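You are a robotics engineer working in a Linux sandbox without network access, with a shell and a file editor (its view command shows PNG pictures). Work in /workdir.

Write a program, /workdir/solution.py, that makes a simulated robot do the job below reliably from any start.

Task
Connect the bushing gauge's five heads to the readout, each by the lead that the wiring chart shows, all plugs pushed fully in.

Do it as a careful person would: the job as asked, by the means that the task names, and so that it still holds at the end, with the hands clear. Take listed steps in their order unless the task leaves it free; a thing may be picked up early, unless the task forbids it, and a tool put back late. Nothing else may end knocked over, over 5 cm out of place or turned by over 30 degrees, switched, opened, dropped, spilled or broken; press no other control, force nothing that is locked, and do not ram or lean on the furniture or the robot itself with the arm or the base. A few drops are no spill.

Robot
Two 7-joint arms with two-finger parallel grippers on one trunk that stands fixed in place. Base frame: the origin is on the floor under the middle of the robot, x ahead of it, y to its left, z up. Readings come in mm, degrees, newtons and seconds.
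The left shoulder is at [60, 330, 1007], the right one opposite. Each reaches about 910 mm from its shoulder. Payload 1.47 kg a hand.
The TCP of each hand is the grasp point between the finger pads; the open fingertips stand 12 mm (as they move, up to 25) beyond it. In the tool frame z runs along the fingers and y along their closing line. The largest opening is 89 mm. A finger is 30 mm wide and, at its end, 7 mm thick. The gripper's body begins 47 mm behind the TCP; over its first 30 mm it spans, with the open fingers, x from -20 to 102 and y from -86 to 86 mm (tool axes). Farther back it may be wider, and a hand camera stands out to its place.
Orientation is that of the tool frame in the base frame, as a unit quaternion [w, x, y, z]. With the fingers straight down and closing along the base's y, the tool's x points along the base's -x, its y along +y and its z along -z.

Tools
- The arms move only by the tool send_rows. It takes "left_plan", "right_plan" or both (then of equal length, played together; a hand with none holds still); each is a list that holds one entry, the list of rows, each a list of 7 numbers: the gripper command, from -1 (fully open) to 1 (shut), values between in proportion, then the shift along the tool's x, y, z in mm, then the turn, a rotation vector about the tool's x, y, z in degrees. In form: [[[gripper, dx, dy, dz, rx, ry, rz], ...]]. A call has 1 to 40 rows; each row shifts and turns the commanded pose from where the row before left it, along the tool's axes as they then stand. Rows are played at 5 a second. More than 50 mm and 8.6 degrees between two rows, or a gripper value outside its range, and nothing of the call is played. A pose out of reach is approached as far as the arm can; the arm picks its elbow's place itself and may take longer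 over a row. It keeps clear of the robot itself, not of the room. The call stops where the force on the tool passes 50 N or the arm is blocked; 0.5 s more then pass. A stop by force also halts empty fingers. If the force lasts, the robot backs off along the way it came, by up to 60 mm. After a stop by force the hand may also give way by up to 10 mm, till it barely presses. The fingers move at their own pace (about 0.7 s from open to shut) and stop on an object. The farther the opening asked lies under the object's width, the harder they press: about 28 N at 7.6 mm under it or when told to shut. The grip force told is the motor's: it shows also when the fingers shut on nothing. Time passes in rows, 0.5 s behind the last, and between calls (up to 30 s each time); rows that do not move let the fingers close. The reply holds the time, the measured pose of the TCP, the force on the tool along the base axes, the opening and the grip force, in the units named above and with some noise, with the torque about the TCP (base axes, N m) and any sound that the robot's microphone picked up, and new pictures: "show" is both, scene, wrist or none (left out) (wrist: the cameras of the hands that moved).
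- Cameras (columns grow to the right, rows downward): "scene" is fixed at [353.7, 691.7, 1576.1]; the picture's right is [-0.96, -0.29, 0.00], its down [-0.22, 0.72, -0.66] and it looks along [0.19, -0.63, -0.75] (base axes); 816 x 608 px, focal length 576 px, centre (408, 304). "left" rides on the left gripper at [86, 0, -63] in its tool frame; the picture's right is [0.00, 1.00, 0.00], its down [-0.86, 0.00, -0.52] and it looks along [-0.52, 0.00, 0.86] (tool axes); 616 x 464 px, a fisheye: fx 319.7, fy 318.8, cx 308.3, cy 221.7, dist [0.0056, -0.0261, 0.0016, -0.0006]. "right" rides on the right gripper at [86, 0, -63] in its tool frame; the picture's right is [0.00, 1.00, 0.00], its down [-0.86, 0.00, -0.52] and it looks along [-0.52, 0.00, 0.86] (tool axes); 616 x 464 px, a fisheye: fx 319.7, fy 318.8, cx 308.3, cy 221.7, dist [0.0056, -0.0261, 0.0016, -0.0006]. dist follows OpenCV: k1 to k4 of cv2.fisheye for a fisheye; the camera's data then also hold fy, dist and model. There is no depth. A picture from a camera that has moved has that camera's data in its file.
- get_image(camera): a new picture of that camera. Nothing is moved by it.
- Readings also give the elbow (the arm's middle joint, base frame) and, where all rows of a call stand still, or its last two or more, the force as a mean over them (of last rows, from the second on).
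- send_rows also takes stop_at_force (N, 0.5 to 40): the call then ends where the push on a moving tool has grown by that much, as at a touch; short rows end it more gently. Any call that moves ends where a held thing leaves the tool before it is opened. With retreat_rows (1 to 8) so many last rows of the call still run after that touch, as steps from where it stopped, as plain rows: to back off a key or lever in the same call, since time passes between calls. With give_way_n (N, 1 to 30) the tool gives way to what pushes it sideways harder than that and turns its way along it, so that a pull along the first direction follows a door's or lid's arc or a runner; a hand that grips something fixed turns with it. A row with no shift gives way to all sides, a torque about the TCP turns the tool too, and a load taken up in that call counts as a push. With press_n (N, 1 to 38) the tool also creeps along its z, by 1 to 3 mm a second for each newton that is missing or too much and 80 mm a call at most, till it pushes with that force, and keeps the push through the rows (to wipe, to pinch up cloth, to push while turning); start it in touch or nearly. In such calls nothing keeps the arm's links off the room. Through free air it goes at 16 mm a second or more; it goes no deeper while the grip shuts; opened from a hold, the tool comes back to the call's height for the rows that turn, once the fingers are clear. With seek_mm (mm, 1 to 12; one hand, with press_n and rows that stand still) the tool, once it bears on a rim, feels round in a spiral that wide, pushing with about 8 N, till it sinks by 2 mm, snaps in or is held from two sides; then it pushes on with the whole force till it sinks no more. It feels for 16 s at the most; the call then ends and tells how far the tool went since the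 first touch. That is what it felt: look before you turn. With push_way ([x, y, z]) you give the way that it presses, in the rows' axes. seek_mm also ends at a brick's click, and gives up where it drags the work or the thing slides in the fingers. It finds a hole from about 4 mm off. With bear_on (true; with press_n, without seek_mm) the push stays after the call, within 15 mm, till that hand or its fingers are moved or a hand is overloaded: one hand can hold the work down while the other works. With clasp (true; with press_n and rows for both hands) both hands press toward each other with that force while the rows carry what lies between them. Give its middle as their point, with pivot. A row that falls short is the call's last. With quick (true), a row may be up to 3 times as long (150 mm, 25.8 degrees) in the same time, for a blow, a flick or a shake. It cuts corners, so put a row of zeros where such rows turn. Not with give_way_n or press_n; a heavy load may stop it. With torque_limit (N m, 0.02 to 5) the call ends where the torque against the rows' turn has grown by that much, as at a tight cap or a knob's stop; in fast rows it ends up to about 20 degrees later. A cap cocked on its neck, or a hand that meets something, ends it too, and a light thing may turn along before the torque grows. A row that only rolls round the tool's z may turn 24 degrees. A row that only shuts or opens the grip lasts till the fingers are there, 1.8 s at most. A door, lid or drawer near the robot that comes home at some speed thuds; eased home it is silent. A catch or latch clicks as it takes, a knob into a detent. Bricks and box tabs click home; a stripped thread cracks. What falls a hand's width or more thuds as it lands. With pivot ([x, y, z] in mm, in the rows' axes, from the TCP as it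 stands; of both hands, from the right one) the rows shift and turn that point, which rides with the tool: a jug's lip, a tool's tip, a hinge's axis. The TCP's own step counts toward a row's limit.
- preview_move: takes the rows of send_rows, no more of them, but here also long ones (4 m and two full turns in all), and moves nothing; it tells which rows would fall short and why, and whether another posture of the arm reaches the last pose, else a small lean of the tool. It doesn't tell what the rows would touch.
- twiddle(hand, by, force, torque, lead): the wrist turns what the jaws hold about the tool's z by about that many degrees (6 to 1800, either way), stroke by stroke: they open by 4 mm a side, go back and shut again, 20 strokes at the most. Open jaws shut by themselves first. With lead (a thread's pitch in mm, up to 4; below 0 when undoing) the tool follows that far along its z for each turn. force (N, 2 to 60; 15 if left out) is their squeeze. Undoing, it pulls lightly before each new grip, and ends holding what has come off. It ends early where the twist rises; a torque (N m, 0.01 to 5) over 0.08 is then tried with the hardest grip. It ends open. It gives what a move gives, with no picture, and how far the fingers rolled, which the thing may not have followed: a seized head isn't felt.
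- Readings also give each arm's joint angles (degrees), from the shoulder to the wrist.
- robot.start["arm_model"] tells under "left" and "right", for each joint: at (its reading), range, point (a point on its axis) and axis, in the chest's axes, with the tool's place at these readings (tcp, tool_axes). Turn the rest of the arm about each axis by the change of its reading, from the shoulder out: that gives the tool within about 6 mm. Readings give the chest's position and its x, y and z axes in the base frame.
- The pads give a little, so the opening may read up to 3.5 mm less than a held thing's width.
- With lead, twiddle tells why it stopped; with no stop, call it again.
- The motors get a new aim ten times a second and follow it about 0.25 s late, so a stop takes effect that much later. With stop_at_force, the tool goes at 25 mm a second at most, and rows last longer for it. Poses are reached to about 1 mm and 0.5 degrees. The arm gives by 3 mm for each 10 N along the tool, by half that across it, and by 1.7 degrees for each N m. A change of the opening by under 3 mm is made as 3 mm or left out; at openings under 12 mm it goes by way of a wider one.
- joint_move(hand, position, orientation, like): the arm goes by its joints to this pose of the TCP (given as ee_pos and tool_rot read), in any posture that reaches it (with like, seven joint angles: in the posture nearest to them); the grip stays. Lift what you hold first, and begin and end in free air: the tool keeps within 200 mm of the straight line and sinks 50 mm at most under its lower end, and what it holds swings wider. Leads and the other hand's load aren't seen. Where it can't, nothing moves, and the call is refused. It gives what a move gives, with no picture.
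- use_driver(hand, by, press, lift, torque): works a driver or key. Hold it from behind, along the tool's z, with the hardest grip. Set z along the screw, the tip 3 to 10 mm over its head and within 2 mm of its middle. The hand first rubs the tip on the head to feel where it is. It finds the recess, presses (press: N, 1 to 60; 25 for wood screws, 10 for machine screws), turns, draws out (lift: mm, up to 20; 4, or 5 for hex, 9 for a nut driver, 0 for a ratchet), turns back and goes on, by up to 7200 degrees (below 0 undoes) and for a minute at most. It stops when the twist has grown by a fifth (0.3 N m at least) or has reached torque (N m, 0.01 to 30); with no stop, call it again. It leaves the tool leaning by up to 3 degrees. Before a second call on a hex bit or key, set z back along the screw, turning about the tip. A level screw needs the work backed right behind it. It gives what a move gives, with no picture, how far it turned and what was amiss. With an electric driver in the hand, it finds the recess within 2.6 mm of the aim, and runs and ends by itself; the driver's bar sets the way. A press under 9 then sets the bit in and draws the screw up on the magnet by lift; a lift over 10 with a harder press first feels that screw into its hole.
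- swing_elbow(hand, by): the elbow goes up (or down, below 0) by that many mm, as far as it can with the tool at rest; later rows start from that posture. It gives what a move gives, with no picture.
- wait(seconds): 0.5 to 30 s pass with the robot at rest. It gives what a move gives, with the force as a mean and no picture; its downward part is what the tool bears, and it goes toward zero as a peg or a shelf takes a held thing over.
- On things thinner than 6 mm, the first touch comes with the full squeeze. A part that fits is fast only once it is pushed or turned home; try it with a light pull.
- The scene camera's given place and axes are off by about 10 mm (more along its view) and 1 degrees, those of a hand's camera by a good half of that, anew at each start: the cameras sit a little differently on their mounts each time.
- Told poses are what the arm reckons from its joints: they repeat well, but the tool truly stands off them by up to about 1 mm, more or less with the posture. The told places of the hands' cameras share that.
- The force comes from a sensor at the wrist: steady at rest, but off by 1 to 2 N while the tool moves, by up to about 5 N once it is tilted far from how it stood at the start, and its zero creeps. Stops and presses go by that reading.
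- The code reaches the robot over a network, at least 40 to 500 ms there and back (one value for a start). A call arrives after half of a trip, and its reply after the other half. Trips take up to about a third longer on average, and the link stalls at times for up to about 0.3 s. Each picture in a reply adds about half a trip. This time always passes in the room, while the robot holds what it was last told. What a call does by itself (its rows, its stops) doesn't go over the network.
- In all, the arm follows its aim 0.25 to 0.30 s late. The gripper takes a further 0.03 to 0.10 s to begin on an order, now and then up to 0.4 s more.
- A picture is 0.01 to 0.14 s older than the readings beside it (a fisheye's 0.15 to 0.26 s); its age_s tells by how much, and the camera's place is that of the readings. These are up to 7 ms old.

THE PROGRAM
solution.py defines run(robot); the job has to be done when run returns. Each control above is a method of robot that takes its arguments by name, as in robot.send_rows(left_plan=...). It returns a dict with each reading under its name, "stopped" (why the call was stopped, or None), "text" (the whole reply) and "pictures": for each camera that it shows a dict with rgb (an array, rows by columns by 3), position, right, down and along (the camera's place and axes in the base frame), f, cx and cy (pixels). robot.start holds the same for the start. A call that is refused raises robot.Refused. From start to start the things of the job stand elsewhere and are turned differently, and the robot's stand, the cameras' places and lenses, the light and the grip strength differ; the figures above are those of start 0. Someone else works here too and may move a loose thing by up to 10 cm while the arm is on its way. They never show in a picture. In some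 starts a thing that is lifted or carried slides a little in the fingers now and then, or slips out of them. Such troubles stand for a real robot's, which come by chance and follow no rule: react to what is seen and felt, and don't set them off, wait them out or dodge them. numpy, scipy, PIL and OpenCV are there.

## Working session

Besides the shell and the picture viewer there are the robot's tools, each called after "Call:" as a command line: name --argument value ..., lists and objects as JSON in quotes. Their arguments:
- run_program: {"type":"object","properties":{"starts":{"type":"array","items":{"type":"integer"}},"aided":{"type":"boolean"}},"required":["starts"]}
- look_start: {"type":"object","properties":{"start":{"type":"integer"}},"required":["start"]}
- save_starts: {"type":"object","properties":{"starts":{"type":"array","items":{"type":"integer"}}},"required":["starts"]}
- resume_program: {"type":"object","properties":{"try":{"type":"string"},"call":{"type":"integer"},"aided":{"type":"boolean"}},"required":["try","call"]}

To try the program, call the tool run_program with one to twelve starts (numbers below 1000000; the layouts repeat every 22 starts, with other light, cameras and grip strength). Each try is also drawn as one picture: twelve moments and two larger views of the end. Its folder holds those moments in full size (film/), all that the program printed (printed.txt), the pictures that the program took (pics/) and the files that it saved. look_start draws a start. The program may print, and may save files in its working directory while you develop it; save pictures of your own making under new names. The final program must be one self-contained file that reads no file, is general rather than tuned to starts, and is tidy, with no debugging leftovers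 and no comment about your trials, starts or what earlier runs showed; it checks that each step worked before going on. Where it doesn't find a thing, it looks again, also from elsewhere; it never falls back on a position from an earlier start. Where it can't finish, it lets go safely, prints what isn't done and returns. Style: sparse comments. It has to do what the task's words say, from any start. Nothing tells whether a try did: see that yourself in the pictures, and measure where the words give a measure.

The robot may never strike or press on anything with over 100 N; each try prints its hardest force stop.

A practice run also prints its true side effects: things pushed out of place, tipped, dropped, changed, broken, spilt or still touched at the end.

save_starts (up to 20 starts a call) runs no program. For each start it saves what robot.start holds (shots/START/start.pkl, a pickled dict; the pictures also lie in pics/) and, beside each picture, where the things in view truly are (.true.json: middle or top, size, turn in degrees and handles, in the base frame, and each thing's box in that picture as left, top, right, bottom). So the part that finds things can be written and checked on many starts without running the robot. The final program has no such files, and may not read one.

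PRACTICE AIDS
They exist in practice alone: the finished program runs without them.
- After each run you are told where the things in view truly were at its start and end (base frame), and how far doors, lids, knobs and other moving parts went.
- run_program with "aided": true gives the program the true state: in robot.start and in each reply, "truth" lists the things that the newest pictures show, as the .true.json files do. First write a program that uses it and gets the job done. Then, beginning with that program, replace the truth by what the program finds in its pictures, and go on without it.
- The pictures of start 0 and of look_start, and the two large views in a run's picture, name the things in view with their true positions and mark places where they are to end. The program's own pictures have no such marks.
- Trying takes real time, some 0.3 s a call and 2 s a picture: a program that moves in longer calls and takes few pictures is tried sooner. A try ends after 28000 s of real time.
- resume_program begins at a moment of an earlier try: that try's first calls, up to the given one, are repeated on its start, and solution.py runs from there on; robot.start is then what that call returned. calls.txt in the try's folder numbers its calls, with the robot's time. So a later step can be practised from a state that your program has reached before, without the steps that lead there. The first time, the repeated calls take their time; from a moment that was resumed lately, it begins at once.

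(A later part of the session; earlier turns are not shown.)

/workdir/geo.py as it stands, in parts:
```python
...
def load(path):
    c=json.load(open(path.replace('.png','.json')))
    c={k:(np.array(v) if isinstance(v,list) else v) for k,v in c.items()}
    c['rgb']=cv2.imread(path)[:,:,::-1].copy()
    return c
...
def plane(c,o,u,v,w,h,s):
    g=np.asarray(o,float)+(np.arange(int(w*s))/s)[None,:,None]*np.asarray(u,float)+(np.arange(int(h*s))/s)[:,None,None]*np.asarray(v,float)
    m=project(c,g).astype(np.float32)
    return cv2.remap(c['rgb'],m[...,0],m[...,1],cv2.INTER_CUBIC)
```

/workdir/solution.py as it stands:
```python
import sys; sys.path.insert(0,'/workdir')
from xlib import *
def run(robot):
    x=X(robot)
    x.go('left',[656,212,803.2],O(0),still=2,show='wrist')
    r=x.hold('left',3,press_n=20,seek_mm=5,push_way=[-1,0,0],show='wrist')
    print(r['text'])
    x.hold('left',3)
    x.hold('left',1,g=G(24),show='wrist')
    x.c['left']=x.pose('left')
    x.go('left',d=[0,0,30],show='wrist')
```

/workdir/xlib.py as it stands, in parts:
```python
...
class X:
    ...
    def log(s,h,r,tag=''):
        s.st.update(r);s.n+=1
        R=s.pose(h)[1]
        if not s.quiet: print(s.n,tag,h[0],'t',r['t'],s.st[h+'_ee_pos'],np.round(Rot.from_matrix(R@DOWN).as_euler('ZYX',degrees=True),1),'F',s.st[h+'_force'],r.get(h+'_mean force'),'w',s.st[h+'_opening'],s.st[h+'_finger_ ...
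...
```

View /workdir/v/a.png

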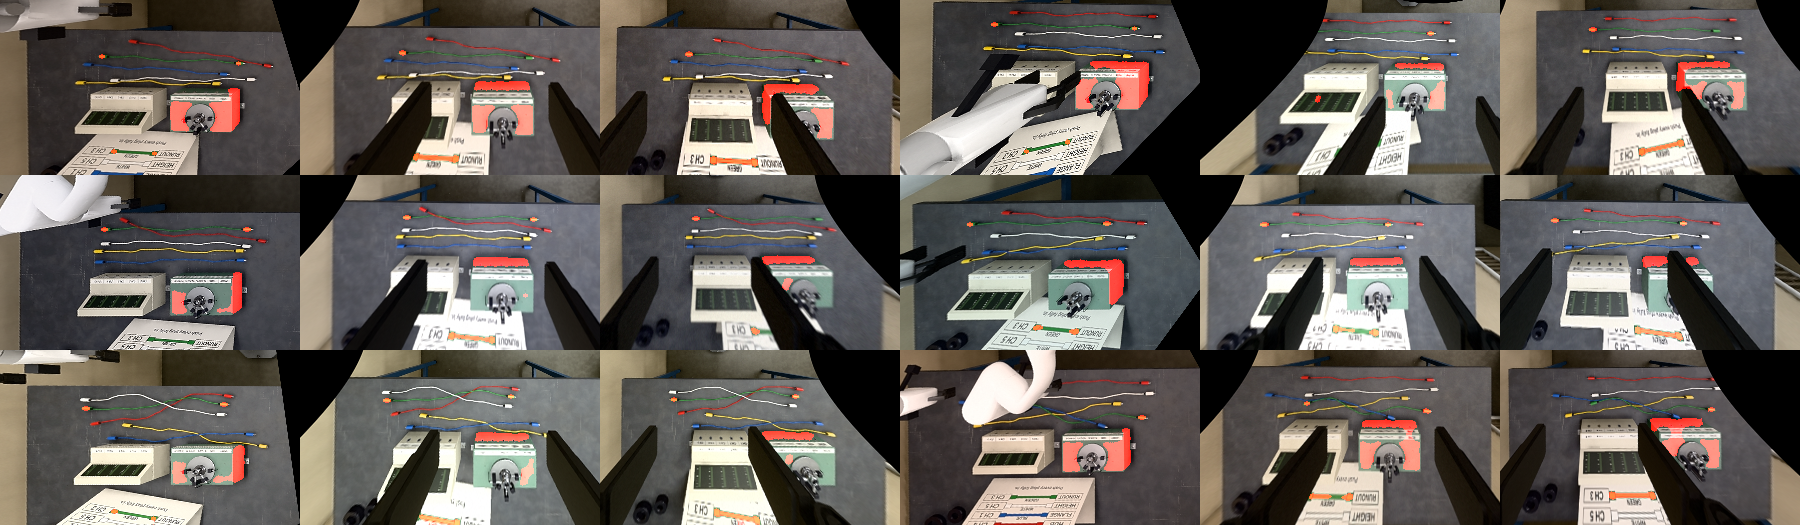

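```bash
cd /workdir; cat > t1.py <<'E'
import pickle,json,numpy as np,cv2
from geo import *
from scipy import ndimage as ndi
for s in range(22):
    d=pickle.load(open(f'shots/{s}/start.pkl','rb'))
    tr=None;out=[];V=0;N=0
    for c in ['scene','left','right']:
        for t in json.load(open(f'shots/{s}/pics/000_{c}.true.json'))['things']:
            if 'bush' in t['name']: tr=t['centre']
        im=plane(d['pictures'][c],[300,-600,812],[0,1,0],[1,0,0],1200,700,.25).astype(np.float32)
        lg=np.log(cv2.blur(im,(3,3))+4);ok=im.max(2)>35
        ch=lg-lg.mean(2,keepdims=True);ch-=np.median(ch[ok],0)
        m=(ch[...,1]-ch[...,0]>.1)&(ch[...,1]-ch[...,2]>.03)&ok
        V=V+ndi.binary_opening(m,np.ones((4,4)))
    m=V>=2
    m=ndi.binary_closing(np.pad(m,10),np.ones((11,11)))[10:-10,10:-10]
    l,n=ndi.label(m);k=1+np.bincount(l.ravel())[1:].argmax()
    p=np.argwhere(l==k)*4+[300,-600]
    lo,hi=np.percentile(p,[1,99],axis=0)
    print(s,tr,len(p)*16,lo[0],(lo[1]+hi[1])/2,hi-lo)
E
python3 t1.py
```

```text
0 None 29872 636.0 208.0 [204. 256.]
1 [728.0, 260.0, 831.0] 7888 664.0 336.0 [120.  80.]
2 [728.0, 110.0, 831.0] 10704 640.0 8.6400000000001 [144.   113.28]
3 None 8880 712.0 180.0 [120.  88.]
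4 [678.0, 260.0, 831.0] 38128 548.0 246.0 [188. 268.]
5 None 18624 716.0 167.26 [124.   241.48]
6 [778.0, 260.0, 831.0] 12480 720.0 346.0 [128. 108.]
7 [728.0, 260.0, 831.0] 19920 668.0 260.0 [124. 248.]
8 None 10112 721.24 288.0 [126.76  88.  ]
9 [678.0, 260.0, 831.0] 26960 544.0 253.68 [204.   252.64]
10 [728.0, 110.0, 831.0] 16464 580.0 114.0 [196. 228.]
11 [728.0, 310.0, 831.0] 11184 668.0 386.0 [124. 100.]
12 None 9904 716.0 194.0 [116. 108.]
13 None 10384 668.0 292.0 [160.  88.]
14 [728.0, 160.0, 831.0] 24832 626.04 146.0 [165.96 276.  ]
15 None 23744 648.0 186.0 [192. 260.]
16 None 21280 712.0 218.0 [124. 252.]
17 None 20528 720.0 216.0 [132. 256.]
18 None 18256 720.0 116.0 [124. 232.]
19 [678.0, 210.0, 831.0] 28992 548.0 212.0 [184. 256.]
20 None 29072 576.0 164.0 [208. 240.]
21 None 18992 712.0 258.0 [124. 244.]
```

```bash
cd /workdir; mkdir -p parts; cat > parts/p1.py <<'E'
"""Wire the bushing gauge's five heads to the readout as the wiring chart shows.

Lengths are in mm, angles in degrees and forces in N, all in the base frame.
"""
import itertools

import cv2
import numpy as np
from scipy import ndimage
from scipy.optimize import least_squares, linear_sum_assignment
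from scipy.spatial.transform import Rotation

UP = np.array([0.0, 0.0, 1.0])
FINGERS_DOWN = np.diag([-1.0, 1.0, -1.0])
COLOURS = ("red", "yellow", "green", "blue", "white")

SOCKET_PITCH = 45.0
SOCKET_HEIGHT = 40.5
BARREL_RADIUS = 7.3
BARREL_HALF = 15.0
BOOT_END = -25.0  # along a plug, from the middle of its barrel
PIN_END = 24.5
CORD_THICKNESS = 4.6
FINGER_REACH = 25.0  # fingertips beyond the TCP when nearly shut
MAX_OPENING = 89.0


class Failure(Exception):
    """A step that did not work."""


def unit(v):
    return v / np.linalg.norm(v, axis=-1, keepdims=True)


def heading(yaw):
    return np.array([np.cos(np.radians(yaw)), np.sin(np.radians(yaw)), 0.0])


def yaw_of(v):
    return float(np.degrees(np.arctan2(v[1], v[0])))


def wrap(angle):
    return (angle + 180.0) % 360.0 - 180.0


def attitude(yaw=0.0, pitch=0.0, roll=0.0):
    """Tool axes: fingers down and camera behind, then rolled, pitched forward and yawed."""
    return Rotation.from_euler("ZYX", [yaw, -pitch, roll], degrees=True).as_matrix() @ FINGERS_DOWN


def disc(radius):
    y, x = np.ogrid[-int(radius):int(radius) + 1, -int(radius):int(radius) + 1]
    return (x * x + y * y <= radius * radius).astype(np.uint8)


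# ---------------------------------------------------------------- pictures

class View:
    """A hand camera's picture; mount is the camera's error (shift, turn) in its own axes."""

    def __init__(self, picture, mount=np.zeros(6)):
        self.picture = picture
        self.rgb = np.asarray(picture["rgb"])
        axes = np.array([picture["right"], picture["down"], picture["along"]], float).T
        self.position = np.asarray(picture["position"], float) + axes @ mount[:3]
        self.axes = axes @ Rotation.from_rotvec(mount[3:], degrees=True).as_matrix()
        self.focal = np.array([picture["f"], picture["fy"]])
        self.centre = np.array([picture["cx"], picture["cy"]])

    def _bend(self, angle):
        k, a = self.picture["dist"], angle * angle
        return 1 + a * (k[0] + a * (k[1] + a * (k[2] + a * k[3])))

    def project(self, points):
        p = (np.asarray(points, float) - self.position) @ self.axes
        radius = np.hypot(p[..., 0], p[..., 1]) + 1e-9
        angle = np.minimum(np.arctan2(radius, p[..., 2]), 1.5)
        return self.centre + self.focal * p[..., :2] * (angle * self._bend(angle) / radius)[..., None]

    def rays(self, pixels):
        p = (np.asarray(pixels, float) - self.centre) / self.focal
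        radius = np.linalg.norm(p, axis=-1, keepdims=True) + 1e-9
        angle = radius
        for _ in range(10):
            angle = np.minimum(radius / self._bend(angle), 1.5)
        return np.concatenate([p / radius * np.sin(angle), np.cos(angle)], -1) @ self.axes.T

    def on_level(self, pixels, z):
        rays = self.rays(pixels)
        return self.position + rays * ((z - self.position[2]) / np.minimum(rays[..., 2], -1e-3))[..., None]

    def sample(self, points, image=None):
        pixels = self.project(points).astype(np.float32)
        image = self.rgb if image is None else image
        return cv2.remap(image.astype(np.float32), pixels, None, cv2.INTER_LINEAR)


def grid(centre, right, down, width, height, step):
    """Points on a rectangle in space, laid out like a picture."""
    u = np.arange(-round(width / 2 / step), round(width / 2 / step) + 1) * step
    v = np.arange(-round(height / 2 / step), round(height / 2 / step) + 1) * step
    return centre + u[None, :, None] * right + v[:, None, None] * down


# ---------------------------------------------------------------- sockets

class Panel:
    """A row of five sockets, numbered from the left; yaw is the way into them."""

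    def __init__(self, centre, yaw):
        self.centre, self.yaw = np.asarray(centre, float), yaw
        self.inward, self.right = heading(yaw), heading(yaw - 90)
        self.sockets = self.centre + np.arange(-2, 3)[:, None] * SOCKET_PITCH * self.right

    def point(self, out=0.0, right=0.0, up=0.0):
        return self.centre - out * self.inward + right * self.right + up * UP


def hole_contrast(grey, step):
    """How much each place looks like a dark hole with a lighter nut all round it."""
    n = int(6 / step) + 1
    y, x = np.mgrid[-n:n + 1, -n:n + 1] * step
    radius, sector = np.hypot(x, y), np.floor(np.arctan2(y, x) / (np.pi / 4)) % 8

    def mean(mask):
        return np.log(cv2.filter2D(grey, -1, (mask / mask.sum()).astype(np.float32)).clip(0) + 10)

    ring = np.array([mean((radius > 3.6) & (radius < 5.8) & (sector == k)) for k in range(8)])
    return (ring.min(0) + ring.mean(0)) / 2 - mean(radius < 2.0) - 0.5 * ring.std(0)


def find_panels(view):
    """Rows of five evenly spaced holes on upright faces ahead of the camera, best first."""
    ahead = unit(view.axes[:, 2] * [1, 1, 0])
    rows = []
    for distance in (170, 220, 285, 370):
        middle = view.position + distance * (ahead - 0.6 * UP)
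        points = grid(middle, np.cross(ahead, UP), -UP, 2.2 * distance, 0.9 * distance, 0.7)
        score = hole_contrast(view.sample(points).mean(2), 0.7)
        peaks = np.argwhere((score == ndimage.maximum_filter(score, 15)) & (score > 0.08))
        peaks = peaks[np.argsort(-score[tuple(peaks.T)])[:70]]
        strength = np.minimum(score[tuple(peaks.T)], 0.6)
        rays = points[tuple(peaks.T)] - view.position
        level = rays / -rays[:, 2:]
        for i, j in itertools.combinations(range(len(peaks)), 2):
            span = level[j] - level[i]
            drop = 4 * SOCKET_PITCH / np.linalg.norm(span)
            centre = drop * (level[i] + level[j]) / 2
            if abs(unit(span) @ ahead) > 0.5 or not 0.8 < centre @ ahead / distance < 1.25:
                continue
            wanted = unit(level[i] + np.linspace(0, 1, 5)[:, None] * span)
            miss = np.linalg.norm(wanted[:, None] - unit(rays), axis=2) * distance
            if miss.min(1).max() < 1.5:
                inward = np.cross(UP, span) * np.sign(np.cross(UP, span) @ ahead)
                found = strength[miss.argmin(1)]
                rows.append((found.mean() + found.min(), Panel(view.position + centre, yaw_of(inward))))
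    panels = []
    for quality, panel in sorted(rows, key=lambda row: -row[0]):
        print('   row', round(quality, 2), panel.centre.round(1), round(panel.yaw, 1))  #DBG
        if quality > 0.3 and all(abs((panel.centre - p.centre) @ p.right) > 200 for p in panels):
            panels.append(panel)
    return panels


def find_hole(view, socket, right, reach):
    """The pixel of the hole that lies within reach of where a socket is expected, or None."""
    points = grid(socket, right, -UP, 2 * reach + 14, 2 * reach + 14, 0.25)
    grey = view.sample(points).mean(2)
    if grey.min() <= 0:
        return None
    score = hole_contrast(grey, 0.25)
    score[np.linalg.norm(points - socket, axis=2) > reach] = 0
    if score.max() < 0.15:
        return None
    hole = points[np.unravel_index(score.argmax(), score.shape)]
    for _ in range(4):
        radius = np.linalg.norm(points - hole, axis=2)
        dark, light = np.median(grey[radius < 1.8]), np.median(grey[(radius > 3.8) & (radius < 5.5)])
        weight = np.clip((0.75 * light + 0.25 * dark - grey) / (0.5 * (light - dark) + 1e-6), 0, 1) * (radius < 4)
        if weight.sum() < 50:
            return None
        hole = np.tensordot(weight, points, 2) / weight.sum()
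    return view.project(hole)


def fit_panel(pictures, panel):
    """Fit the panel's place and the camera's mount error together to pictures from several sides."""
    x = np.r_[np.zeros(6), panel.centre, panel.yaw]

    def residuals(x):
        sockets = Panel(x[6:9], x[9]).sockets
        errors = [(View(picture, x[:6]).project(sockets[list(holes)]) - list(holes.values())).ravel()
                  for picture, holes in seen if holes]
        return np.concatenate(errors + [x[:3] / 10, x[3:6] / 1.2])

    for count, reach in [(k + 1, 13) for k in range(len(pictures))] + [(len(pictures), 3)]:
        panel, seen = Panel(x[6:9], x[9]), []
        for picture in pictures[:count]:
            view = View(picture, x[:6])
            holes = {k: find_hole(view, socket, panel.right, reach) for k, socket in enumerate(panel.sockets)}
            seen.append((picture, {k: pixel for k, pixel in holes.items() if pixel is not None}))
        if sum(len(holes) for _, holes in seen) < 3:
            raise Failure("the sockets were not seen")
        x = least_squares(residuals, x, loss="cauchy", f_scale=1.0).x
    print('   fit', x.round(2), [len(h) for _, h in seen], np.abs(residuals(x)[:-6]).mean().round(2), np.abs(residuals(x)[:-6]).max().round(2))  #DBG
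    if sum(len(holes) >= 3 for _, holes in seen) < len(pictures) - 2 or np.median(np.abs(residuals(x))) > 1:
        raise Failure("the pictures of the sockets do not agree")
    return Panel(x[6:9], x[9]), x[:6]

E
cat > parts/p4.py <<'E'

# ---------------------------------------------------------------- motion

class Hand:
    """One arm with its gripper and camera. It keeps the commanded pose, from which rows start."""

    CAMERA = np.array([86.0, 0.0, -63.0])

    def __init__(self, robot, side):
        self.robot, self.side = robot, side
        self.outward = 1 if side == "left" else -1
        self.mount = np.zeros(6)
        self.reply = robot.start
        self.position, self.axes = self.measured()
        self.grip = self.command_for(self.read("opening"))

    def read(self, name):
        return np.asarray(self.reply[f"{self.side}_{name}"], float)

    def measured(self):
        return self.read("ee_pos"), Rotation.from_quat(np.roll(self.read("tool_rot"), -1)).as_matrix()

    @staticmethod
    def command_for(opening):
        return float(np.clip(1 - 2 * opening / MAX_OPENING, -1, 1))

    def send(self, rows, **options):
        self.reply = self.robot.send_rows(**{f"{self.side}_plan": [rows]}, **options)
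        return self.reply["stopped"]

    def still(self, count):
        return [[self.grip, 0, 0, 0, 0, 0, 0] for _ in range(count)]

    def move(self, *poses, step=40.0, settle=1, **options):
        """Go straight through poses (position, axes). Returns whether the call ran to its end."""
        rows, position, axes = [], self.position, self.axes
        for goal, goal_axes in poses:
            turn = Rotation.from_matrix(axes.T @ goal_axes).as_rotvec(degrees=True)
            count = int(max(np.linalg.norm(goal - position) / step, np.linalg.norm(turn) / 8.0)) + 1
            for _ in range(count):
                rows.append([self.grip, *map(float, axes.T @ (goal - position) / count), *map(float, turn / count)])
                axes = axes @ Rotation.from_rotvec(turn / count, degrees=True).as_matrix()
            position = goal
        rows += self.still(settle)
        for first in range(0, len(rows), 40):
            last = first + 40 >= len(rows)
            stopped = self.send(rows[first:first + 40], **{k: v for k, v in options.items() if last or k != "show"})
            if stopped:
                break
        now, now_axes = self.measured()
        print('      mv', self.side[0], self.reply['t'], position.round(1), (now - position).round(1), self.read('force'), self.read('opening'), (stopped or '')[:90], 'snap' if 'snap' in self.reply['text'] else '')  #DBG
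        astray = np.linalg.norm(now - position) > 4 or Rotation.from_matrix(now_axes.T @ axes).magnitude() > 0.04
        if stopped or (astray and np.linalg.norm(self.read("force")) < 4):
            self.position, self.axes = now, now_axes
            return False
        self.position, self.axes = position, axes
        return True

    def go(self, *poses, **options):
        """Move through free air and make sure that the hand arrived."""
        if self.move(*poses, **options):
            return
        if self.reply["stopped"] or not self.move(poses[-1], **options):
            raise Failure(f"the {self.side} hand did not reach {np.round(poses[-1][0])}")

    def look(self, *poses):
        """A picture from the last of poses, or from here."""
        if poses:
            self.go(*poses, settle=2, show="wrist")
            return View(self.reply["pictures"][self.side], self.mount)
        return View(self.robot.get_image(camera=self.side)["pictures"][self.side], self.mount)

    def camera_at(self, position, yaw, pitch):
        axes = attitude(yaw, pitch)
        return position - axes @ self.CAMERA, axes

    def open_to(self, opening, **options):
        self.grip = self.command_for(opening)
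        self.send(self.still(1), **options)

E
cat > build.py <<'E'
import sys
names=[a for a in sys.argv[1:] if not a.startswith('-')]
s=''.join(open(f'parts/{n}.py').read() for n in names)
if '-c' in sys.argv: s=''.join(l for l in s.splitlines(True) if '#DBG' not in l)
open('lib.py' if '-l' in sys.argv else 'solution.py','w').write(s)
E
python3 build.py -l p1 p4; python3 - <<'E'
from geo import load
from lib import *
import time
for n in ['001_left','002_left','005_left','006_left','001_right','002_right','005_right']:
    t=time.time();print(n);p=find_panels(View(load(f'runs/003_start0/pics/{n}.png')));print(len(p),time.time()-t)
E
```

```text
001_left
   row 1.2 [915.9 280.6 891.1] -1.6
   row 1.2 [918.2 258.5 890.4] -1.6
1 0.7976911067962646
002_left
0 0.7746312618255615
005_left
   row 1.2 [685.7 206.3 782. ] -0.2
1 0.7221493721008301
006_left
   row 1.2 [782.6 300.4 929.4] -1.0
   row 1.2 [784.4 285.8 928.9] -0.1
   row 1.2 [784.4 300.4 928.9] -0.1
   row 1.2 [918.4 258.6 888.2] -1.7
   row 1.2 [921.5 302.8 910. ] 0.8
   row 1.2 [917.8 280.7 888.4] -1.7
   row 1.2 [917.6 302.7 933.1] -1.4
   row 1.2 [917.8 325.5 888.8] -0.9
   row 1.2 [918.2 280.5 910.8] -1.1
   row 1.2 [918.1 280.6 933. ] -1.4
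   row 1.2 [920.5 257.7 909.9] -0.1
   row 1.2 [920.2 258.1 932.6] -1.4
   row 1.2 [918.9 302.5 888.1] -0.1
   row 1.2 [917.3 369.7 888.6] -0.1
   row 1.2 [915.9 347.6 889.4] -0.9
   row 1.17 [782.8 285.9 929.3] -1.0
   row 1.0 [783.2 300.3 944.2] 0.7
1 0.6854455471038818
001_right
   row 0.53 [ 702.4 -116.4  819.5] -0.5
1 0.7118639945983887
002_right
0 0.7280354499816895
005_right
   row 1.2 [ 684.3 -115.2  787. ] -1.4
   row 0.82 [ 685.6 -123.8  806.5] -1.7
   row 0.64 [685.1 -70.9 785.9] 0.2
1 0.7801029682159424
```

```bash
cd /workdir; python3 - <<'E'
s=open('parts/p1.py').read()
s=s.replace("SOCKET_PITCH = 45.0","BENCH_HEIGHT = 740.0  # nominal; each hand feels for the true height\nSOCKET_PITCH = 45.0")
s=s.replace("""            wanted = unit(""","""            if abs(view.position[2] - drop - BENCH_HEIGHT - SOCKET_HEIGHT) > 20:
                continue
            wanted = unit(""")
s=s.replace("""        middle = view.position + distance * (ahead - 0.6 * UP)
        points = grid(middle, np.cross(ahead, UP), -UP, 2.2 * distance, 0.9 * distance, 0.7)
""","""        middle = view.position + distance * ahead
        middle[2] = BENCH_HEIGHT + SOCKET_HEIGHT
        points = grid(middle, np.cross(ahead, UP), -UP, 2.4 * distance, 0.3 * distance + 40, 0.7)
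""")
open('parts/p1.py','w').write(s)
E
cat > parts/x1.py <<'E'

def run(robot):
    L,R=Hand(robot,'left'),Hand(robot,'right')
    park=lambda h:h.go((np.array([350,h.outward*380,1080.]),attitude()))
    park(R)
    v=L.look(L.camera_at(np.array([370,200,930.]),0,30))
    ps=find_panels(v)
    g=max(ps,key=lambda p:p.centre[1])
    for h in (L,R):
        o=h.outward
        if h is R:
            v=h.look(h.camera_at(g.point(260,310,140),g.yaw,28))
            p=min(find_panels(v),key=lambda p:p.centre[1])
        else: p=g
        pics=[]
        for out,side,up,yaw,pitch in [(185,0,75,0,36),(190,-70,100,-20,22),(140,0,170,0,0),(145,130,100,42,22),(115,115,150,70,0)]:
            pics.append(h.look(h.camera_at(p.point(out,o*side,up),p.yaw+o*yaw,pitch)).picture)
        p,h.mount=fit_panel(pics,p)
        if h is L:g=p
        h.look(h.camera_at(p.point(220,-o*70,260),p.yaw,0))
        if h is R:
            h.look(h.camera_at(p.point(200,-60,270),p.yaw,45))
            h.look(h.camera_at(p.point(40,-60,240),p.yaw,42))
        park(h)
E
python3 build.py p1 p4 x1
```

```text
(no output)
```

Call:
run_program --starts '[0,1,2,4,10,15]'

```text
start 0: the program ran to its end; ended at 51 s after 19 calls; force stops 0; side effects: none; picture: runs/009_start0/film.png
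truly, at the start (base frame, mm): yellow lead middle [668.0, -58.0, 743.0]; yellow plug middle [667.0, 236.0, 746.0], turned 178.0 degrees; yellow plug middle [670.0, -353.0, 746.0], turned 5.0 degrees; red lead middle [537.0, 167.0, 743.0]; red plug middle [586.0, 458.0, 746.0], turned 139.0 degrees; red plug middle [488.0, -123.0, 746.0], turned -8.0 degrees; blue lead middle [609.0, -26.0, 743.0]; blue plug middle [625.0, 268.0, 746.0], turned -3.0 degrees; blue plug middle [590.0, -320.0, 746.0], turned 176.0 degrees; white lead middle [651.0, 91.0, 743.0]; white plug middle [647.0, 386.0, 746.0], turned -179.0 degrees; white plug middle [658.0, -204.0, 746.0], turned 2.0 degrees; green lead middle [565.0, 42.0, 743.0]; green plug middle [576.0, 336.0, 746.0], turned 177.0 degrees; green plug middle [554.0, -253.0, 746.0], turned -2.0 degrees
truly, at the end (base frame, mm): yellow lead middle [668.0, -58.0, 743.0]; yellow plug middle [667.0, 236.0, 746.0], turned 178.0 degrees; yellow plug middle [670.0, -353.0, 746.0], turned 5.0 degrees; red lead middle [537.0, 167.0, 743.0]; red plug middle [586.0, 458.0, 746.0], turned 139.0 degrees; red plug middle [488.0, -123.0, 746.0], turned -8.0 degrees; blue lead middle [609.0, -26.0, 743.0]; blue plug middle [625.0, 268.0, 746.0], turned -3.0 degrees; blue plug middle [590.0, -320.0, 746.0], turned 176.0 degrees; white lead middle [651.0, 91.0, 743.0]; white plug middle [647.0, 386.0, 746.0], turned -179.0 degrees; white plug middle [658.0, -204.0, 746.0], turned 2.0 degrees; green lead middle [565.0, 42.0, 743.0]; green plug middle [576.0, 336.0, 746.0], turned 177.0 degrees; green plug middle [554.0, -253.0, 746.0], turned -2.0 degrees
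      mv r 2.3 [ 350. -380. 1080.] [-0.4 -0.3 -0.1] [-0.1 -0.1  0.2] 88.8  
      mv l 4.7 [476.  200.  918.4] [-0.3 -0.3  0.7] [ 0.5  0.6 -0.1] 88.8  
   row 1.2 [686.4 207.3 781.4] 0.2
   row 1.2 [686.3 207.2 781.3] -0.2
      mv l 7.1 [608.  207.1 856. ] [-0.1 -0.5 -0.4] [ 0.5  0.8 -0.1] 88.8  
      mv l 9.1 [593.4 241.7 855.2] [0.3 0.5 0.4] [0.3 0.8 0. ] 88.8  
      mv l 11.0 [632.4 207.1 888.4] [-0.1 -0.1 -0. ] [-0.2 -0.1 -0.2] 88.8  
      mv l 13.4 [618.4 146.2 855.2] [ 0.1 -0.3 -0. ] [ 0.2  0.5 -0.1] 88.8  
      mv l 15.5 [600.9 172.9 868.4] [ 0.5 -0.6 -0. ] [-0.1  0.  -0.1] 88.8  
   fit [ 5.0000e+00  5.7000e-01  3.2500e+00 -3.0000e-02 -4.6000e-01  5.0000e-02
  6.8953e+02  2.0922e+02  7.8062e+02 -2.1000e-01] [5, 5, 5, 5, 5] 0.19 0.69
      mv l 20.1 [555.8 279.7 977.6] [-0.6 -0.5 -0.4] [ 0.3 -0.1 -0.1] 88.8  
      mv l 23.6 [ 350.  380. 1080.] [-0.4  0.4 -0.6] [ 0.  -0.1  0. ] 88.8  
      mv r 26.7 [ 533.9 -100.2  905.4] [-0.3  0.4 -0.1] [-0.6 -0.9  0.1] 88.8  
   row 1.2 [ 685.3 -114.9  786.6] -1.6
   row 1.2 [ 684.4 -114.6  786.9] -1.6
      mv r 28.9 [ 607.  -112.7  861.1] [-0.7  0.  -0.6] [-1.  -1.1  0. ] 88.8  
      mv r 30.9 [ 591.5 -147.   860.4] [-0.6 -0.4 -0.4] [-0.6 -0.4 -0.3] 88.8  
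      mv r 32.8 [ 631.3 -113.4  893.6] [-0.4  0.4 -0.5] [ 0.1  0.1 -0.1] 88.8  
      mv r 35.2 [618.8 -52.2 860.4] [-0.3  0.2 -0.1] [ 0.3 -0.9  0.2] 88.8  
      mv r 37.3 [600.7 -78.4 873.6] [-0.6 -0.3  0.1] [ 0.1  0.  -0.3] 88.8  
   fit [ 3.0800e+00 -1.9800e+00  7.2900e+00  1.5000e-01  3.1000e-01 -7.1000e-01
  6.8959e+02 -1.1131e+02  7.7968e+02 -9.0000e-02] [5, 4, 5, 4, 5] 0.23 0.74
      mv r 42.1 [ 555.5 -181.1  976.7] [-0.7 -0.3  0.5] [-0.1  0.1 -0.4] 88.8  
      mv r 44.6 [ 595.   -51.2 1065.9] [-0.5  0.7  0.5] [-1.3 -1.4  0.3] 88.8  
      mv r 46.8 [ 755.8  -51.4 1030.4] [-0.3 -0.2  0.2] [-0.9 -1.3 -0.1] 88.8  
      mv r 50.5 [ 350. -380. 1080.] [-0.3  0.4  0.9] [ 0.1  0.  -0.1] 88.8

start 1: the program ran to its end; ended at 47 s after 19 calls; force stops 0; side effects: none; picture: runs/009_start1/film.png
truly, at the start (base frame, mm): yellow lead middle [564.0, 23.0, 743.0]; yellow plug middle [606.0, 314.0, 746.0], turned 169.0 degrees; yellow plug middle [521.0, -268.0, 746.0], turned 7.0 degrees; red lead middle [450.0, 158.0, 743.0]; red plug middle [468.0, 452.0, 746.0], turned -7.0 degrees; red plug middle [434.0, -136.0, 746.0], turned 177.0 degrees; blue lead middle [568.0, 144.0, 743.0]; blue plug middle [559.0, 438.0, 746.0], turned 0.0 degrees; blue plug middle [566.0, -149.0, 746.0], turned 177.0 degrees; white lead middle [488.0, 23.0, 743.0]; white plug middle [523.0, 309.0, 746.0], turned -171.0 degrees; white plug middle [435.0, -262.0, 746.0], turned -9.0 degrees; green lead middle [477.0, 62.0, 743.0]; green plug middle [472.0, 354.0, 746.0], turned 176.0 degrees; green plug middle [482.0, -231.0, 746.0], turned -4.0 degrees; master bushing middle [728.0, 260.0, 831.0], turned -90.0 degrees
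truly, at the end (base frame, mm): yellow lead middle [564.0, 23.0, 743.0]; yellow plug middle [606.0, 314.0, 746.0], turned 169.0 degrees; yellow plug middle [521.0, -268.0, 746.0], turned 7.0 degrees; red lead middle [450.0, 158.0, 743.0]; red plug middle [468.0, 452.0, 746.0], turned -7.0 degrees; red plug middle [434.0, -136.0, 746.0], turned 177.0 degrees; blue lead middle [568.0, 144.0, 743.0]; blue plug middle [559.0, 438.0, 746.0], turned 0.0 degrees; blue plug middle [566.0, -149.0, 746.0], turned 177.0 degrees; white lead middle [488.0, 23.0, 743.0]; white plug middle [523.0, 309.0, 746.0], turned -171.0 degrees; white plug middle [435.0, -262.0, 746.0], turned -9.0 degrees; green lead middle [477.0, 62.0, 743.0]; green plug middle [472.0, 354.0, 746.0], turned 176.0 degrees; green plug middle [482.0, -231.0, 746.0], turned -4.0 degrees
      mv r 2.4 [ 350. -380. 1080.] [-1.1 -0.2  0.8] [ 0.2 -0.1  0.3] 88.9  
      mv l 4.4 [476.  200.  918.4] [ 0.   0.2 -0. ] [-0.2  0.7  0.2] 88.9  
   row 1.2 [646.9 257.  770.9] 0.5
      mv l 6.6 [568.5 256.3 845.5] [ 0.3  0.4 -0.6] [-0.6  0.9  0.3] 88.9  
      mv l 8.7 [553.7 290.8 844.7] [0.2 0.3 0. ] [-0.2  0.4  0.3] 88.9  
      mv l 10.5 [592.9 256.5 877.9] [-0.1  0.5 -0.1] [-0.1  0.1  0.4] 88.9  
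      mv l 12.8 [579.3 195.5 844.7] [-0.3  0.1  0. ] [-0.4  0.9 -0.5] 88.9  
      mv l 14.8 [561.7 222.  857.9] [0.  0.6 0.5] [-0.3  0.   0. ] 88.9  
   fit [-5.4000e-01  2.0800e+00 -1.2000e+01 -4.8000e-01  5.9000e-01 -1.8000e-01
  6.3845e+02  2.5951e+02  7.8073e+02  3.8000e-01] [5, 5, 5, 5, 5] 0.2 0.38
      mv l 20.0 [504.  328.6 977.7] [-0.4  0.3 -0.1] [ 0.1 -0.1  0.1] 88.9  
      mv l 21.8 [ 350.  380. 1080.] [-0.7 -0.1 -0.2] [ 0.1 -0.3  0. ] 88.9  
      mv r 24.8 [486.  -51.5 905.5] [-0.2  0.4 -0.5] [ 0.  -0.4 -0.1] 88.9  
   row 1.2 [650.7 -63.4 771.7] -1.0
   row 1.2 [650.5 -63.8 772. ] -0.6
   row 0.54 [652.5 -63.8 791.6] -0.8
   row 0.53 [651.3 -74.1 791.2] 0.5
   row 0.53 [651.6 -74.4 792. ] 1.1
   row 0.51 [651.9 -64.3 791.8] -0.1
      mv r 26.9 [572.4 -62.  846.3] [-0.3 -0.2  0.1] [-0.2 -0.4  0.3] 88.9  
      mv r 28.7 [557.3 -96.4 845.5] [0.  0.2 0.9] [ 0.1 -0.4  0.3] 88.9  
      mv r 30.5 [596.7 -62.4 878.7] [-0.5  0.   0.4] [ 0.1 -0.4  0.1] 88.9  
      mv r 32.7 [583.6  -1.4 845.5] [-0.1 -0.2  0.3] [ 0.2 -0.5  0.3] 88.9  
      mv r 34.8 [565.7 -27.7 858.7] [-0.2 -0.1  0.4] [0.1 0.1 0.1] 88.9  
   fit [ 2.1300e+00  2.5400e+00 -1.4280e+01  1.9000e-01 -2.0000e-01 -2.8000e-01
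  6.3848e+02 -6.2080e+01  7.8096e+02 -3.1000e-01] [4, 5, 4, 4, 4] 0.27 1.61
      mv r 39.2 [ 504.1 -131.4  978. ] [-0.2  0.3  0.1] [ 0.2 -0.3  0.4] 88.9  
      mv r 41.4 [ 544.2   -1.6 1067.2] [-0.3  0.1  0.1] [-0.2 -0.6  0.3] 88.9  
      mv r 43.5 [ 704.9   -2.4 1031.7] [ 0.  -0.1 -0.3] [-0.1 -0.4  0.2] 88.9  
      mv r 47.1 [ 350. -380. 1080.] [-0.1  0.4 -0.6] [0.3 0.2 0.1] 88.9

start 2: the program ran to its end; ended at 46 s after 19 calls; force stops 0; side effects: none; picture: runs/009_start2/film.png
truly, at the start (base frame, mm): yellow lead middle [616.0, -65.0, 743.0]; yellow plug middle [615.0, 230.0, 746.0], turned 178.0 degrees; yellow plug middle [618.0, -360.0, 746.0], turned 6.0 degrees; red lead middle [482.0, -114.0, 743.0]; red plug middle [432.0, 175.0, 746.0], turned 10.0 degrees; red plug middle [531.0, -404.0, 746.0], turned 110.0 degrees; blue lead middle [569.0, -70.0, 743.0]; blue plug middle [588.0, 223.0, 746.0], turned -11.0 degrees; blue plug middle [568.0, -365.0, 746.0], turned 180.0 degrees; white lead middle [545.0, 23.0, 743.0]; white plug middle [573.0, 316.0, 746.0], turned 172.0 degrees; white plug middle [543.0, -269.0, 746.0], turned 8.0 degrees; green lead middle [452.0, -65.0, 743.0]; green plug middle [492.0, 227.0, 746.0], turned 174.0 degrees; green plug middle [426.0, -358.0, 746.0], turned -5.0 degrees; master bushing middle [728.0, 110.0, 831.0], turned -90.0 degrees
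truly, at the end (base frame, mm): yellow lead middle [616.0, -65.0, 743.0]; yellow plug middle [615.0, 230.0, 746.0], turned 178.0 degrees; yellow plug middle [618.0, -360.0, 746.0], turned 6.0 degrees; red lead middle [482.0, -114.0, 743.0]; red plug middle [432.0, 175.0, 746.0], turned 10.0 degrees; red plug middle [531.0, -404.0, 746.0], turned 110.0 degrees; blue lead middle [569.0, -70.0, 743.0]; blue plug middle [588.0, 223.0, 746.0], turned -11.0 degrees; blue plug middle [568.0, -365.0, 746.0], turned 180.0 degrees; white lead middle [545.0, 23.0, 743.0]; white plug middle [573.0, 316.0, 746.0], turned 172.0 degrees; white plug middle [543.0, -269.0, 746.0], turned 8.0 degrees; green lead middle [452.0, -65.0, 743.0]; green plug middle [492.0, 227.0, 746.0], turned 174.0 degrees; green plug middle [426.0, -358.0, 746.0], turned -5.0 degrees
      mv r 1.9 [ 350. -380. 1080.] [ 0.3  0.2 -0.3] [-0.2  0.1 -0.1] 88.9  
      mv l 3.7 [476.  200.  918.4] [-0.3  0.5 -0. ] [-0.2 -0.4  0.1] 88.9  
   row 1.2 [641.2 104.2 781.4] 0.5
   row 1.2 [642.9 104.1 780.6] 0.4
   row 0.38 [714.1  52.1 779.3] 0.6
      mv l 6.0 [562.8 103.6 855.9] [ 0.3  0.2 -0.3] [-0.3 -0.3 -0.3] 88.9  
      mv l 7.9 [548.  138.1 855.2] [-0.5 -0.5 -0.2] [ 0.1 -0.4  0. ] 88.9  
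      mv l 9.7 [587.2 103.8 888.4] [-0.  -0.2  0. ] [-0.1 -0.1 -0.2] 88.9  
      mv l 12.0 [573.5  42.8 855.2] [ 0.4 -0.   0.2] [-0.2 -0.2  0. ] 88.9  
      mv l 14.1 [555.9  69.3 868.4] [ 0.1  0.6 -0.3] [-0.2 -0.5  0.1] 88.9  
   fit [ 2.6600e+00 -1.5400e+00 -3.9400e+00 -1.7000e-01  5.5000e-01  4.0000e-02
  6.3988e+02  1.0959e+02  7.8141e+02  9.0000e-02] [5, 5, 4, 5, 4] 0.23 0.69
      mv l 18.6 [505.8 179.4 978.4] [-0.6 -0.3 -0.5] [ 0.  -0.4 -0.4] 88.9  
      mv l 20.9 [ 350.  380. 1080.] [-0.4  0.  -0.6] [ 0.1 -0.5 -0.1] 88.9  
      mv r 23.5 [ 485.9 -200.7  906.2] [ 0.3 -0.2  0.3] [ 0.9 -0.1  0.8] 88.9  
   row 1.2 [ 635.  -214.6  780.2] 0.5
   row 1.2 [ 634.  -214.2  780.2] 0.4
   row 0.47 [ 637.6 -213.9  798.7] -1.1
      mv r 25.6 [ 556.6 -215.2  854.8] [ 0.3 -0.1 -0.1] [ 0.5 -0.1  1.1] 88.9  
      mv r 27.8 [ 542.4 -250.   854. ] [-0.1 -0.5  0.3] [0.1 0.3 0.5] 88.9  
      mv r 29.7 [ 581.  -215.   887.2] [ 0.4 -0.4 -0.1] [-0.2 -0.2 -0.1] 88.9  
      mv r 31.9 [ 566.3 -154.3  854. ] [ 0.5 -0.3  0.5] [ 0.2 -0.2  0.7] 88.9  
      mv r 34.0 [ 549.1 -181.1  867.2] [ 0.2 -0.1 -0.5] [ 0.2  0.2 -0.1] 88.9  
   fit [ 2.0700e+00  3.6600e+00  4.8000e+00 -1.3000e-01  3.4000e-01  7.0000e-02
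  6.4107e+02 -2.1022e+02  7.8114e+02  1.7000e-01] [5, 5, 5, 4, 5] 0.15 0.56
      mv r 38.9 [ 507.3 -280.6  978.1] [ 0.3  0.1 -0. ] [ 0.4  0.4 -0.4] 88.9  
      mv r 41.1 [ 546.2 -150.5 1067.4] [ 0.2 -0.  -0.5] [ 0.5 -0.2  1.1] 88.9  
      mv r 43.2 [ 707.  -150.  1031.9] [0.9 0.3 0.1] [0.4 0.1 1.7] 88.9  
      mv r 46.4 [ 350. -380. 1080.] [ 0.1  0.5 -0.6] [ 0.3  0.2 -0.1] 88.9

start 4: the program crashed; ended at 15 s after 7 calls; force stops 0; side effects: none; picture: runs/009_start4/film.png
truly, at the start (base frame, mm): yellow lead middle [549.0, -2.0, 743.0]; yellow plug middle [563.0, 292.0, 746.0], turned 175.0 degrees; yellow plug middle [534.0, -297.0, 746.0], turned 1.0 degrees; red lead middle [383.0, 105.0, 743.0]; red plug middle [388.0, 400.0, 746.0], turned 66.0 degrees; red plug middle [378.0, -190.0, 746.0], turned 1.0 degrees; blue lead middle [534.0, 140.0, 743.0]; blue plug middle [544.0, 434.0, 746.0], turned -1.0 degrees; blue plug middle [524.0, -155.0, 746.0], turned 178.0 degrees; white lead middle [473.0, 129.0, 743.0]; white plug middle [477.0, 423.0, 746.0], turned 179.0 degrees; white plug middle [470.0, -166.0, 746.0], turned 0.0 degrees; green lead middle [435.0, 28.0, 743.0]; green plug middle [441.0, 323.0, 746.0], turned 178.0 degrees; green plug middle [431.0, -266.0, 746.0], turned 0.0 degrees; master bushing middle [678.0, 260.0, 831.0], turned -90.0 degrees
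truly, at the end (base frame, mm): yellow lead middle [549.0, -2.0, 743.0]; yellow plug middle [563.0, 292.0, 746.0], turned 175.0 degrees; yellow plug middle [534.0, -297.0, 746.0], turned 1.0 degrees; red lead middle [383.0, 105.0, 743.0]; red plug middle [388.0, 400.0, 746.0], turned 66.0 degrees; red plug middle [378.0, -190.0, 746.0], turned 1.0 degrees; blue lead middle [534.0, 140.0, 743.0]; blue plug middle [544.0, 434.0, 746.0], turned -1.0 degrees; blue plug middle [524.0, -155.0, 746.0], turned 178.0 degrees; white lead middle [473.0, 129.0, 743.0]; white plug middle [477.0, 423.0, 746.0], turned 179.0 degrees; white plug middle [470.0, -166.0, 746.0], turned 0.0 degrees; green lead middle [435.0, 28.0, 743.0]; green plug middle [441.0, 323.0, 746.0], turned 178.0 degrees; green plug middle [431.0, -266.0, 746.0], turned 0.0 degrees; master bushing middle [678.0, 260.0, 831.0], turned -90.0 degrees
      mv r 2.6 [ 350. -380. 1080.] [-0.2 -0.1  0.3] [-0.1  0.3 -0.3] 88.8  
      mv l 4.8 [476.  200.  918.4] [ 0.1 -0.1 -0.2] [ 0.4  0.7 -0.8] 88.8  
   row 1.2 [597.4 257.6 782.8] -0.1
      mv l 7.4 [519.  257.7 857.4] [-0.3  0.2 -0. ] [ 0.8  0.9 -0.3] 88.8  
      mv l 9.5 [504.6 292.4 856.6] [-0.2  0.4  0.3] [ 0.2  0.8 -0.4] 88.8  
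      mv l 11.6 [543.4 257.7 889.8] [-0.4  0.3 -0. ] [-0.1  0.7  0.1] 88.8  
      mv l 13.6 [529.1 196.9 856.6] [ 4.9 20.2 11.6] [-0.2  0.8 -0.2] 88.8  
      mv l 14.7 [529.1 196.9 856.6] [ 4.2 19.5 10.9] [ 0.   0.7 -0.3] 88.8  
Traceback (most recent call last):
  File "solution.py", line 312, in run
    pics.append(h.look(h.camera_at(p.point(out,o*side,up),p.yaw+o*yaw,pitch)).picture)
                ~~~~~~^^^^^^^^^^^^^^^^^^^^^^^^^^^^^^^^^^^^^^^^^^^^^^^^^^^^^^^
  File "solution.py", line 284, in look
    self.go(*poses, settle=2, show="wrist")
    ~~~~~~~^^^^^^^^^^^^^^^^^^^^^^^^^^^^^^^^
  File "solution.py", line 279, in go
    raise Failure(f"the {self.side} hand did not reach {np.round(poses[-1][0])}")
<run_path>.Failure: the left hand did not reach [529. 197. 857.]

start 10: the program ran to its end; ended at 45 s after 19 calls; force stops 0; side effects: none; picture: runs/009_start10/film.png
truly, at the start (base frame, mm): yellow lead middle [472.0, -199.0, 743.0]; yellow plug middle [484.0, 96.0, 746.0], turned 175.0 degrees; yellow plug middle [461.0, -493.0, 746.0], turned 8.0 degrees; red lead middle [434.0, -53.0, 743.0]; red plug middle [426.0, 242.0, 746.0], turned 19.0 degrees; red plug middle [442.0, -348.0, 746.0], turned 5.0 degrees; blue lead middle [571.0, -141.0, 744.0]; blue plug middle [603.0, 152.0, 746.0], turned 175.0 degrees; blue plug middle [553.0, -435.0, 746.0], turned 3.0 degrees; white lead middle [542.0, -6.0, 743.0]; white plug middle [563.0, 286.0, 746.0], turned 175.0 degrees; white plug middle [512.0, -297.0, 746.0], turned -4.0 degrees; green lead middle [539.0, -33.0, 743.0]; green plug middle [474.0, 252.0, 746.0], turned -170.0 degrees; green plug middle [608.0, -317.0, 746.0], turned 19.0 degrees; master bushing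 middle [728.0, 110.0, 831.0], turned -90.0 degrees
truly, at the end (base frame, mm): yellow lead middle [472.0, -199.0, 743.0]; yellow plug middle [484.0, 96.0, 746.0], turned 175.0 degrees; yellow plug middle [461.0, -493.0, 746.0], turned 8.0 degrees; red lead middle [434.0, -53.0, 743.0]; red plug middle [426.0, 242.0, 746.0], turned 19.0 degrees; red plug middle [442.0, -348.0, 746.0], turned 5.0 degrees; blue lead middle [571.0, -141.0, 744.0]; blue plug middle [603.0, 152.0, 746.0], turned 175.0 degrees; blue plug middle [553.0, -435.0, 746.0], turned 3.0 degrees; white lead middle [542.0, -6.0, 743.0]; white plug middle [563.0, 286.0, 746.0], turned 175.0 degrees; white plug middle [512.0, -297.0, 746.0], turned -4.0 degrees; green lead middle [539.0, -33.0, 743.0]; green plug middle [474.0, 252.0, 746.0], turned -170.0 degrees; green plug middle [608.0, -317.0, 746.0], turned 19.0 degrees
      mv r 1.8 [ 350. -380. 1080.] [-0.1  0.1 -0.2] [-0.1 -0.1  0. ] 88.8  
      mv l 4.0 [476.  200.  918.4] [0.  0.2 0.1] [ 0.4  0.4 -0.5] 88.8  
   row 1.2 [641.5 106.3 784.8] -0.7
   row 1.2 [642.  105.8 784.3] -0.6
   row 0.32 [725.1  18.1 778.9] 0.5
   row 0.32 [725.6  63.2 779.2] -0.2
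      mv l 6.2 [563.1 107.3 859.3] [-0.2  0.1 -0.1] [ 0.3  0.6 -0.6] 88.8  
      mv l 8.0 [549.  142.1 858.6] [-0.5 -0.   0. ] [ 0.4  0.4 -0.4] 88.8  
      mv l 9.8 [587.5 107.  891.8] [ 0.   0.2 -0.3] [0.  0.  0.1] 88.8  
      mv l 12.0 [572.5  46.3 858.6] [0.2 0.9 0. ] [ 0.   0.2 -0.2] 88.8  
      mv l 14.0 [555.5  73.2 871.8] [-0.2 -0.3  0.1] [0.1 0.2 0. ] 88.8  
   fit [ 6.5000e-01 -4.2300e+00 -4.2000e-01 -2.1000e-01  6.5000e-01 -2.2000e-01
  6.4003e+02  1.1022e+02  7.8128e+02 -4.0000e-02] [5, 5, 4, 3, 3] 0.25 0.84
      mv l 18.4 [506.1 180.3 978.3] [ 0.1  0.  -0.1] [ 0.1 -0.3 -0.1] 88.8  
      mv l 20.6 [ 350.  380. 1080.] [ 0.3  0.7 -1.4] [ 0.1 -0.2 -0.2] 88.8  
      mv r 23.1 [ 485.3 -199.7  906. ] [ 0.7 -0.1 -0.2] [-0.3 -0.1  0. ] 88.8  
   row 1.2 [ 636.7 -210.   775.8] 0.6
   row 1.2 [ 637.  -210.3  775.6] 0.5
   row 0.46 [ 638.2 -220.8  795. ] 2.3
   row 0.46 [ 637.1 -220.3  795.1] 2.2
   row 0.44 [ 637.6 -210.2  795.7] 1.8
      mv r 25.3 [ 558.3 -210.8  850.4] [ 0.4  0.1 -0.3] [-0.2  0.3 -0.1] 88.8  
      mv r 27.4 [ 544.2 -245.7  849.6] [ 0.3 -0.2  0.2] [0. 0. 0.] 88.8  
      mv r 29.2 [ 582.7 -210.6  882.8] [-0.   0.1 -0.5] [-0.4 -0.1  0. ] 88.8  
      mv r 31.4 [ 567.9 -149.9  849.6] [ 0.7 -0.7  0.1] [-0.1 -0.4  0.1] 88.8  
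      mv r 33.4 [ 550.8 -176.7  862.8] [0.4 0.1 0.2] [-0.1 -0.3  0.1] 88.8  
   fit [ 6.1000e-01  4.7800e+00  1.0200e+00 -2.0000e-02 -2.0000e-02  3.0000e-01
  6.4012e+02 -2.0884e+02  7.7932e+02 -1.2000e-01] [5, 5, 5, 5, 5] 0.31 0.98
      mv r 37.9 [ 506.  -278.6  976.3] [-0.1  0.1 -0.1] [-0.4 -0.3  0.1] 88.8  
      mv r 40.1 [ 545.6 -148.6 1065.6] [0.2 0.3 0. ] [-0.2  0.3 -0.1] 88.8  
      mv r 42.2 [ 706.3 -149.  1030. ] [ 0.7  0.3 -0.7] [ 0.  -0.3  0.2] 88.8  
      mv r 45.2 [ 350. -380. 1080.] [ 0.4 -0.1 -0.1] [-0.2 -0.1  0. ] 88.8

start 15: the program crashed; ended at 16 s after 7 calls; force stops 0; side effects: none; picture: runs/009_start15/film.png
truly, at the start (base frame, mm): yellow lead middle [619.0, -74.0, 743.0]; yellow plug middle [649.0, 219.0, 746.0], turned -1.0 degrees; yellow plug middle [577.0, -366.0, 746.0], turned 172.0 degrees; red lead middle [555.0, 79.0, 743.0]; red plug middle [558.0, 372.0, 746.0], turned -3.0 degrees; red plug middle [545.0, -213.0, 746.0], turned 178.0 degrees; blue lead middle [662.0, 43.0, 743.0]; blue plug middle [662.0, 338.0, 746.0], turned 0.0 degrees; blue plug middle [659.0, -252.0, 746.0], turned 179.0 degrees; white lead middle [607.0, -94.0, 743.0]; white plug middle [625.0, 198.0, 746.0], turned 168.0 degrees; white plug middle [644.0, -385.0, 746.0], turned 10.0 degrees; green lead middle [554.0, 4.0, 743.0]; green plug middle [526.0, 295.0, 746.0], turned -176.0 degrees; green plug middle [575.0, -289.0, 746.0], turned 5.0 degrees
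truly, at the end (base frame, mm): yellow lead middle [619.0, -74.0, 743.0]; yellow plug middle [649.0, 219.0, 746.0], turned -1.0 degrees; yellow plug middle [577.0, -366.0, 746.0], turned 172.0 degrees; red lead middle [555.0, 79.0, 743.0]; red plug middle [558.0, 372.0, 746.0], turned -3.0 degrees; red plug middle [545.0, -213.0, 746.0], turned 178.0 degrees; blue lead middle [662.0, 43.0, 743.0]; blue plug middle [662.0, 338.0, 746.0], turned 0.0 degrees; blue plug middle [659.0, -252.0, 746.0], turned 179.0 degrees; white lead middle [607.0, -94.0, 743.0]; white plug middle [625.0, 198.0, 746.0], turned 168.0 degrees; white plug middle [644.0, -385.0, 746.0], turned 10.0 degrees; green lead middle [554.0, 4.0, 743.0]; green plug middle [526.0, 295.0, 746.0], turned -176.0 degrees; green plug middle [575.0, -289.0, 746.0], turned 5.0 degrees; master bushing middle [778.0, 160.0, 831.0], turned -90.0 degrees
      mv r 2.1 [ 350. -380. 1080.] [-0.1  0.   0.4] [-0.3 -0.3  0.2] 88.8  
      mv l 6.0 [476.  200.  918.4] [-0.6  1.3 -0.8] [ 0.4 -0.1 -0.2] 88.8  
   row 1.2 [693.9 156.7 780.5] 0.8
   row 1.2 [694.5 156.3 780.2] 0.7
      mv l 8.6 [615.6 155.5 855.1] [-0.2  0.5 -0.2] [ 0.7 -0.4  0.5] 88.8  
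      mv l 10.7 [600.6 189.9 854.3] [-0.9  1.   0. ] [ 0.3 -0.2 -0.2] 88.8  
      mv l 12.9 [640.  155.9 887.5] [-0.3  0.4 -0.5] [-0.1  0.3 -0.6] 88.8  
      mv l 14.4 [626.6  94.8 854.3] [ 8.3 41.  22. ] [ 0.5  0.1 -0.4] 88.8  
      mv l 15.6 [626.6  94.8 854.3] [ 8.1 41.2 22. ] [ 0.   0.  -0.3] 88.8  
Traceback (most recent call last):
  File "solution.py", line 312, in run
    pics.append(h.look(h.camera_at(p.point(out,o*side,up),p.yaw+o*yaw,pitch)).picture)
                ~~~~~~^^^^^^^^^^^^^^^^^^^^^^^^^^^^^^^^^^^^^^^^^^^^^^^^^^^^^^^
  File "solution.py", line 284, in look
    self.go(*poses, settle=2, show="wrist")
    ~~~~~~~^^^^^^^^^^^^^^^^^^^^^^^^^^^^^^^^
  File "solution.py", line 279, in go
    raise Failure(f"the {self.side} hand did not reach {np.round(poses[-1][0])}")
<run_path>.Failure: the left hand did not reach [627.  95. 854.]
```

```bash
cd /workdir; sed -i 's/print(\(.*\))  #DBG/dbg(\1)  #DBG/' parts/p1.py parts/p4.py; python3 - <<'E'
s=open('parts/p1.py').read()
s=s.replace('''class Failure(Exception):''','''def dbg(*a): print(*a, file=open('log.txt', 'a'))  #DBG
np.set_printoptions(suppress=True, linewidth=200)  #DBG
class Failure(Exception):''')
open('parts/p1.py','w').write(s)
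E
cat > parts/x1.py <<'E'

def run(robot):
    L=Hand(robot,'left')
    print(L.read('joint angles'),L.read('elbow'))
    sent=[]
    send=L.send
    def spy(rows,**k):
        r=robot.preview_move(left_plan=[rows]); print({k:v for k,v in r.items() if k not in('text',)} if 0 else r['text']); return send(rows,**k)
    L.send=spy
    L.move((np.array([529.1,196.9,856.6]),attitude(42,22)))
    print(L.reply['text'])
E
python3 build.py p1 p4 x1
```

```text
(no output)
```

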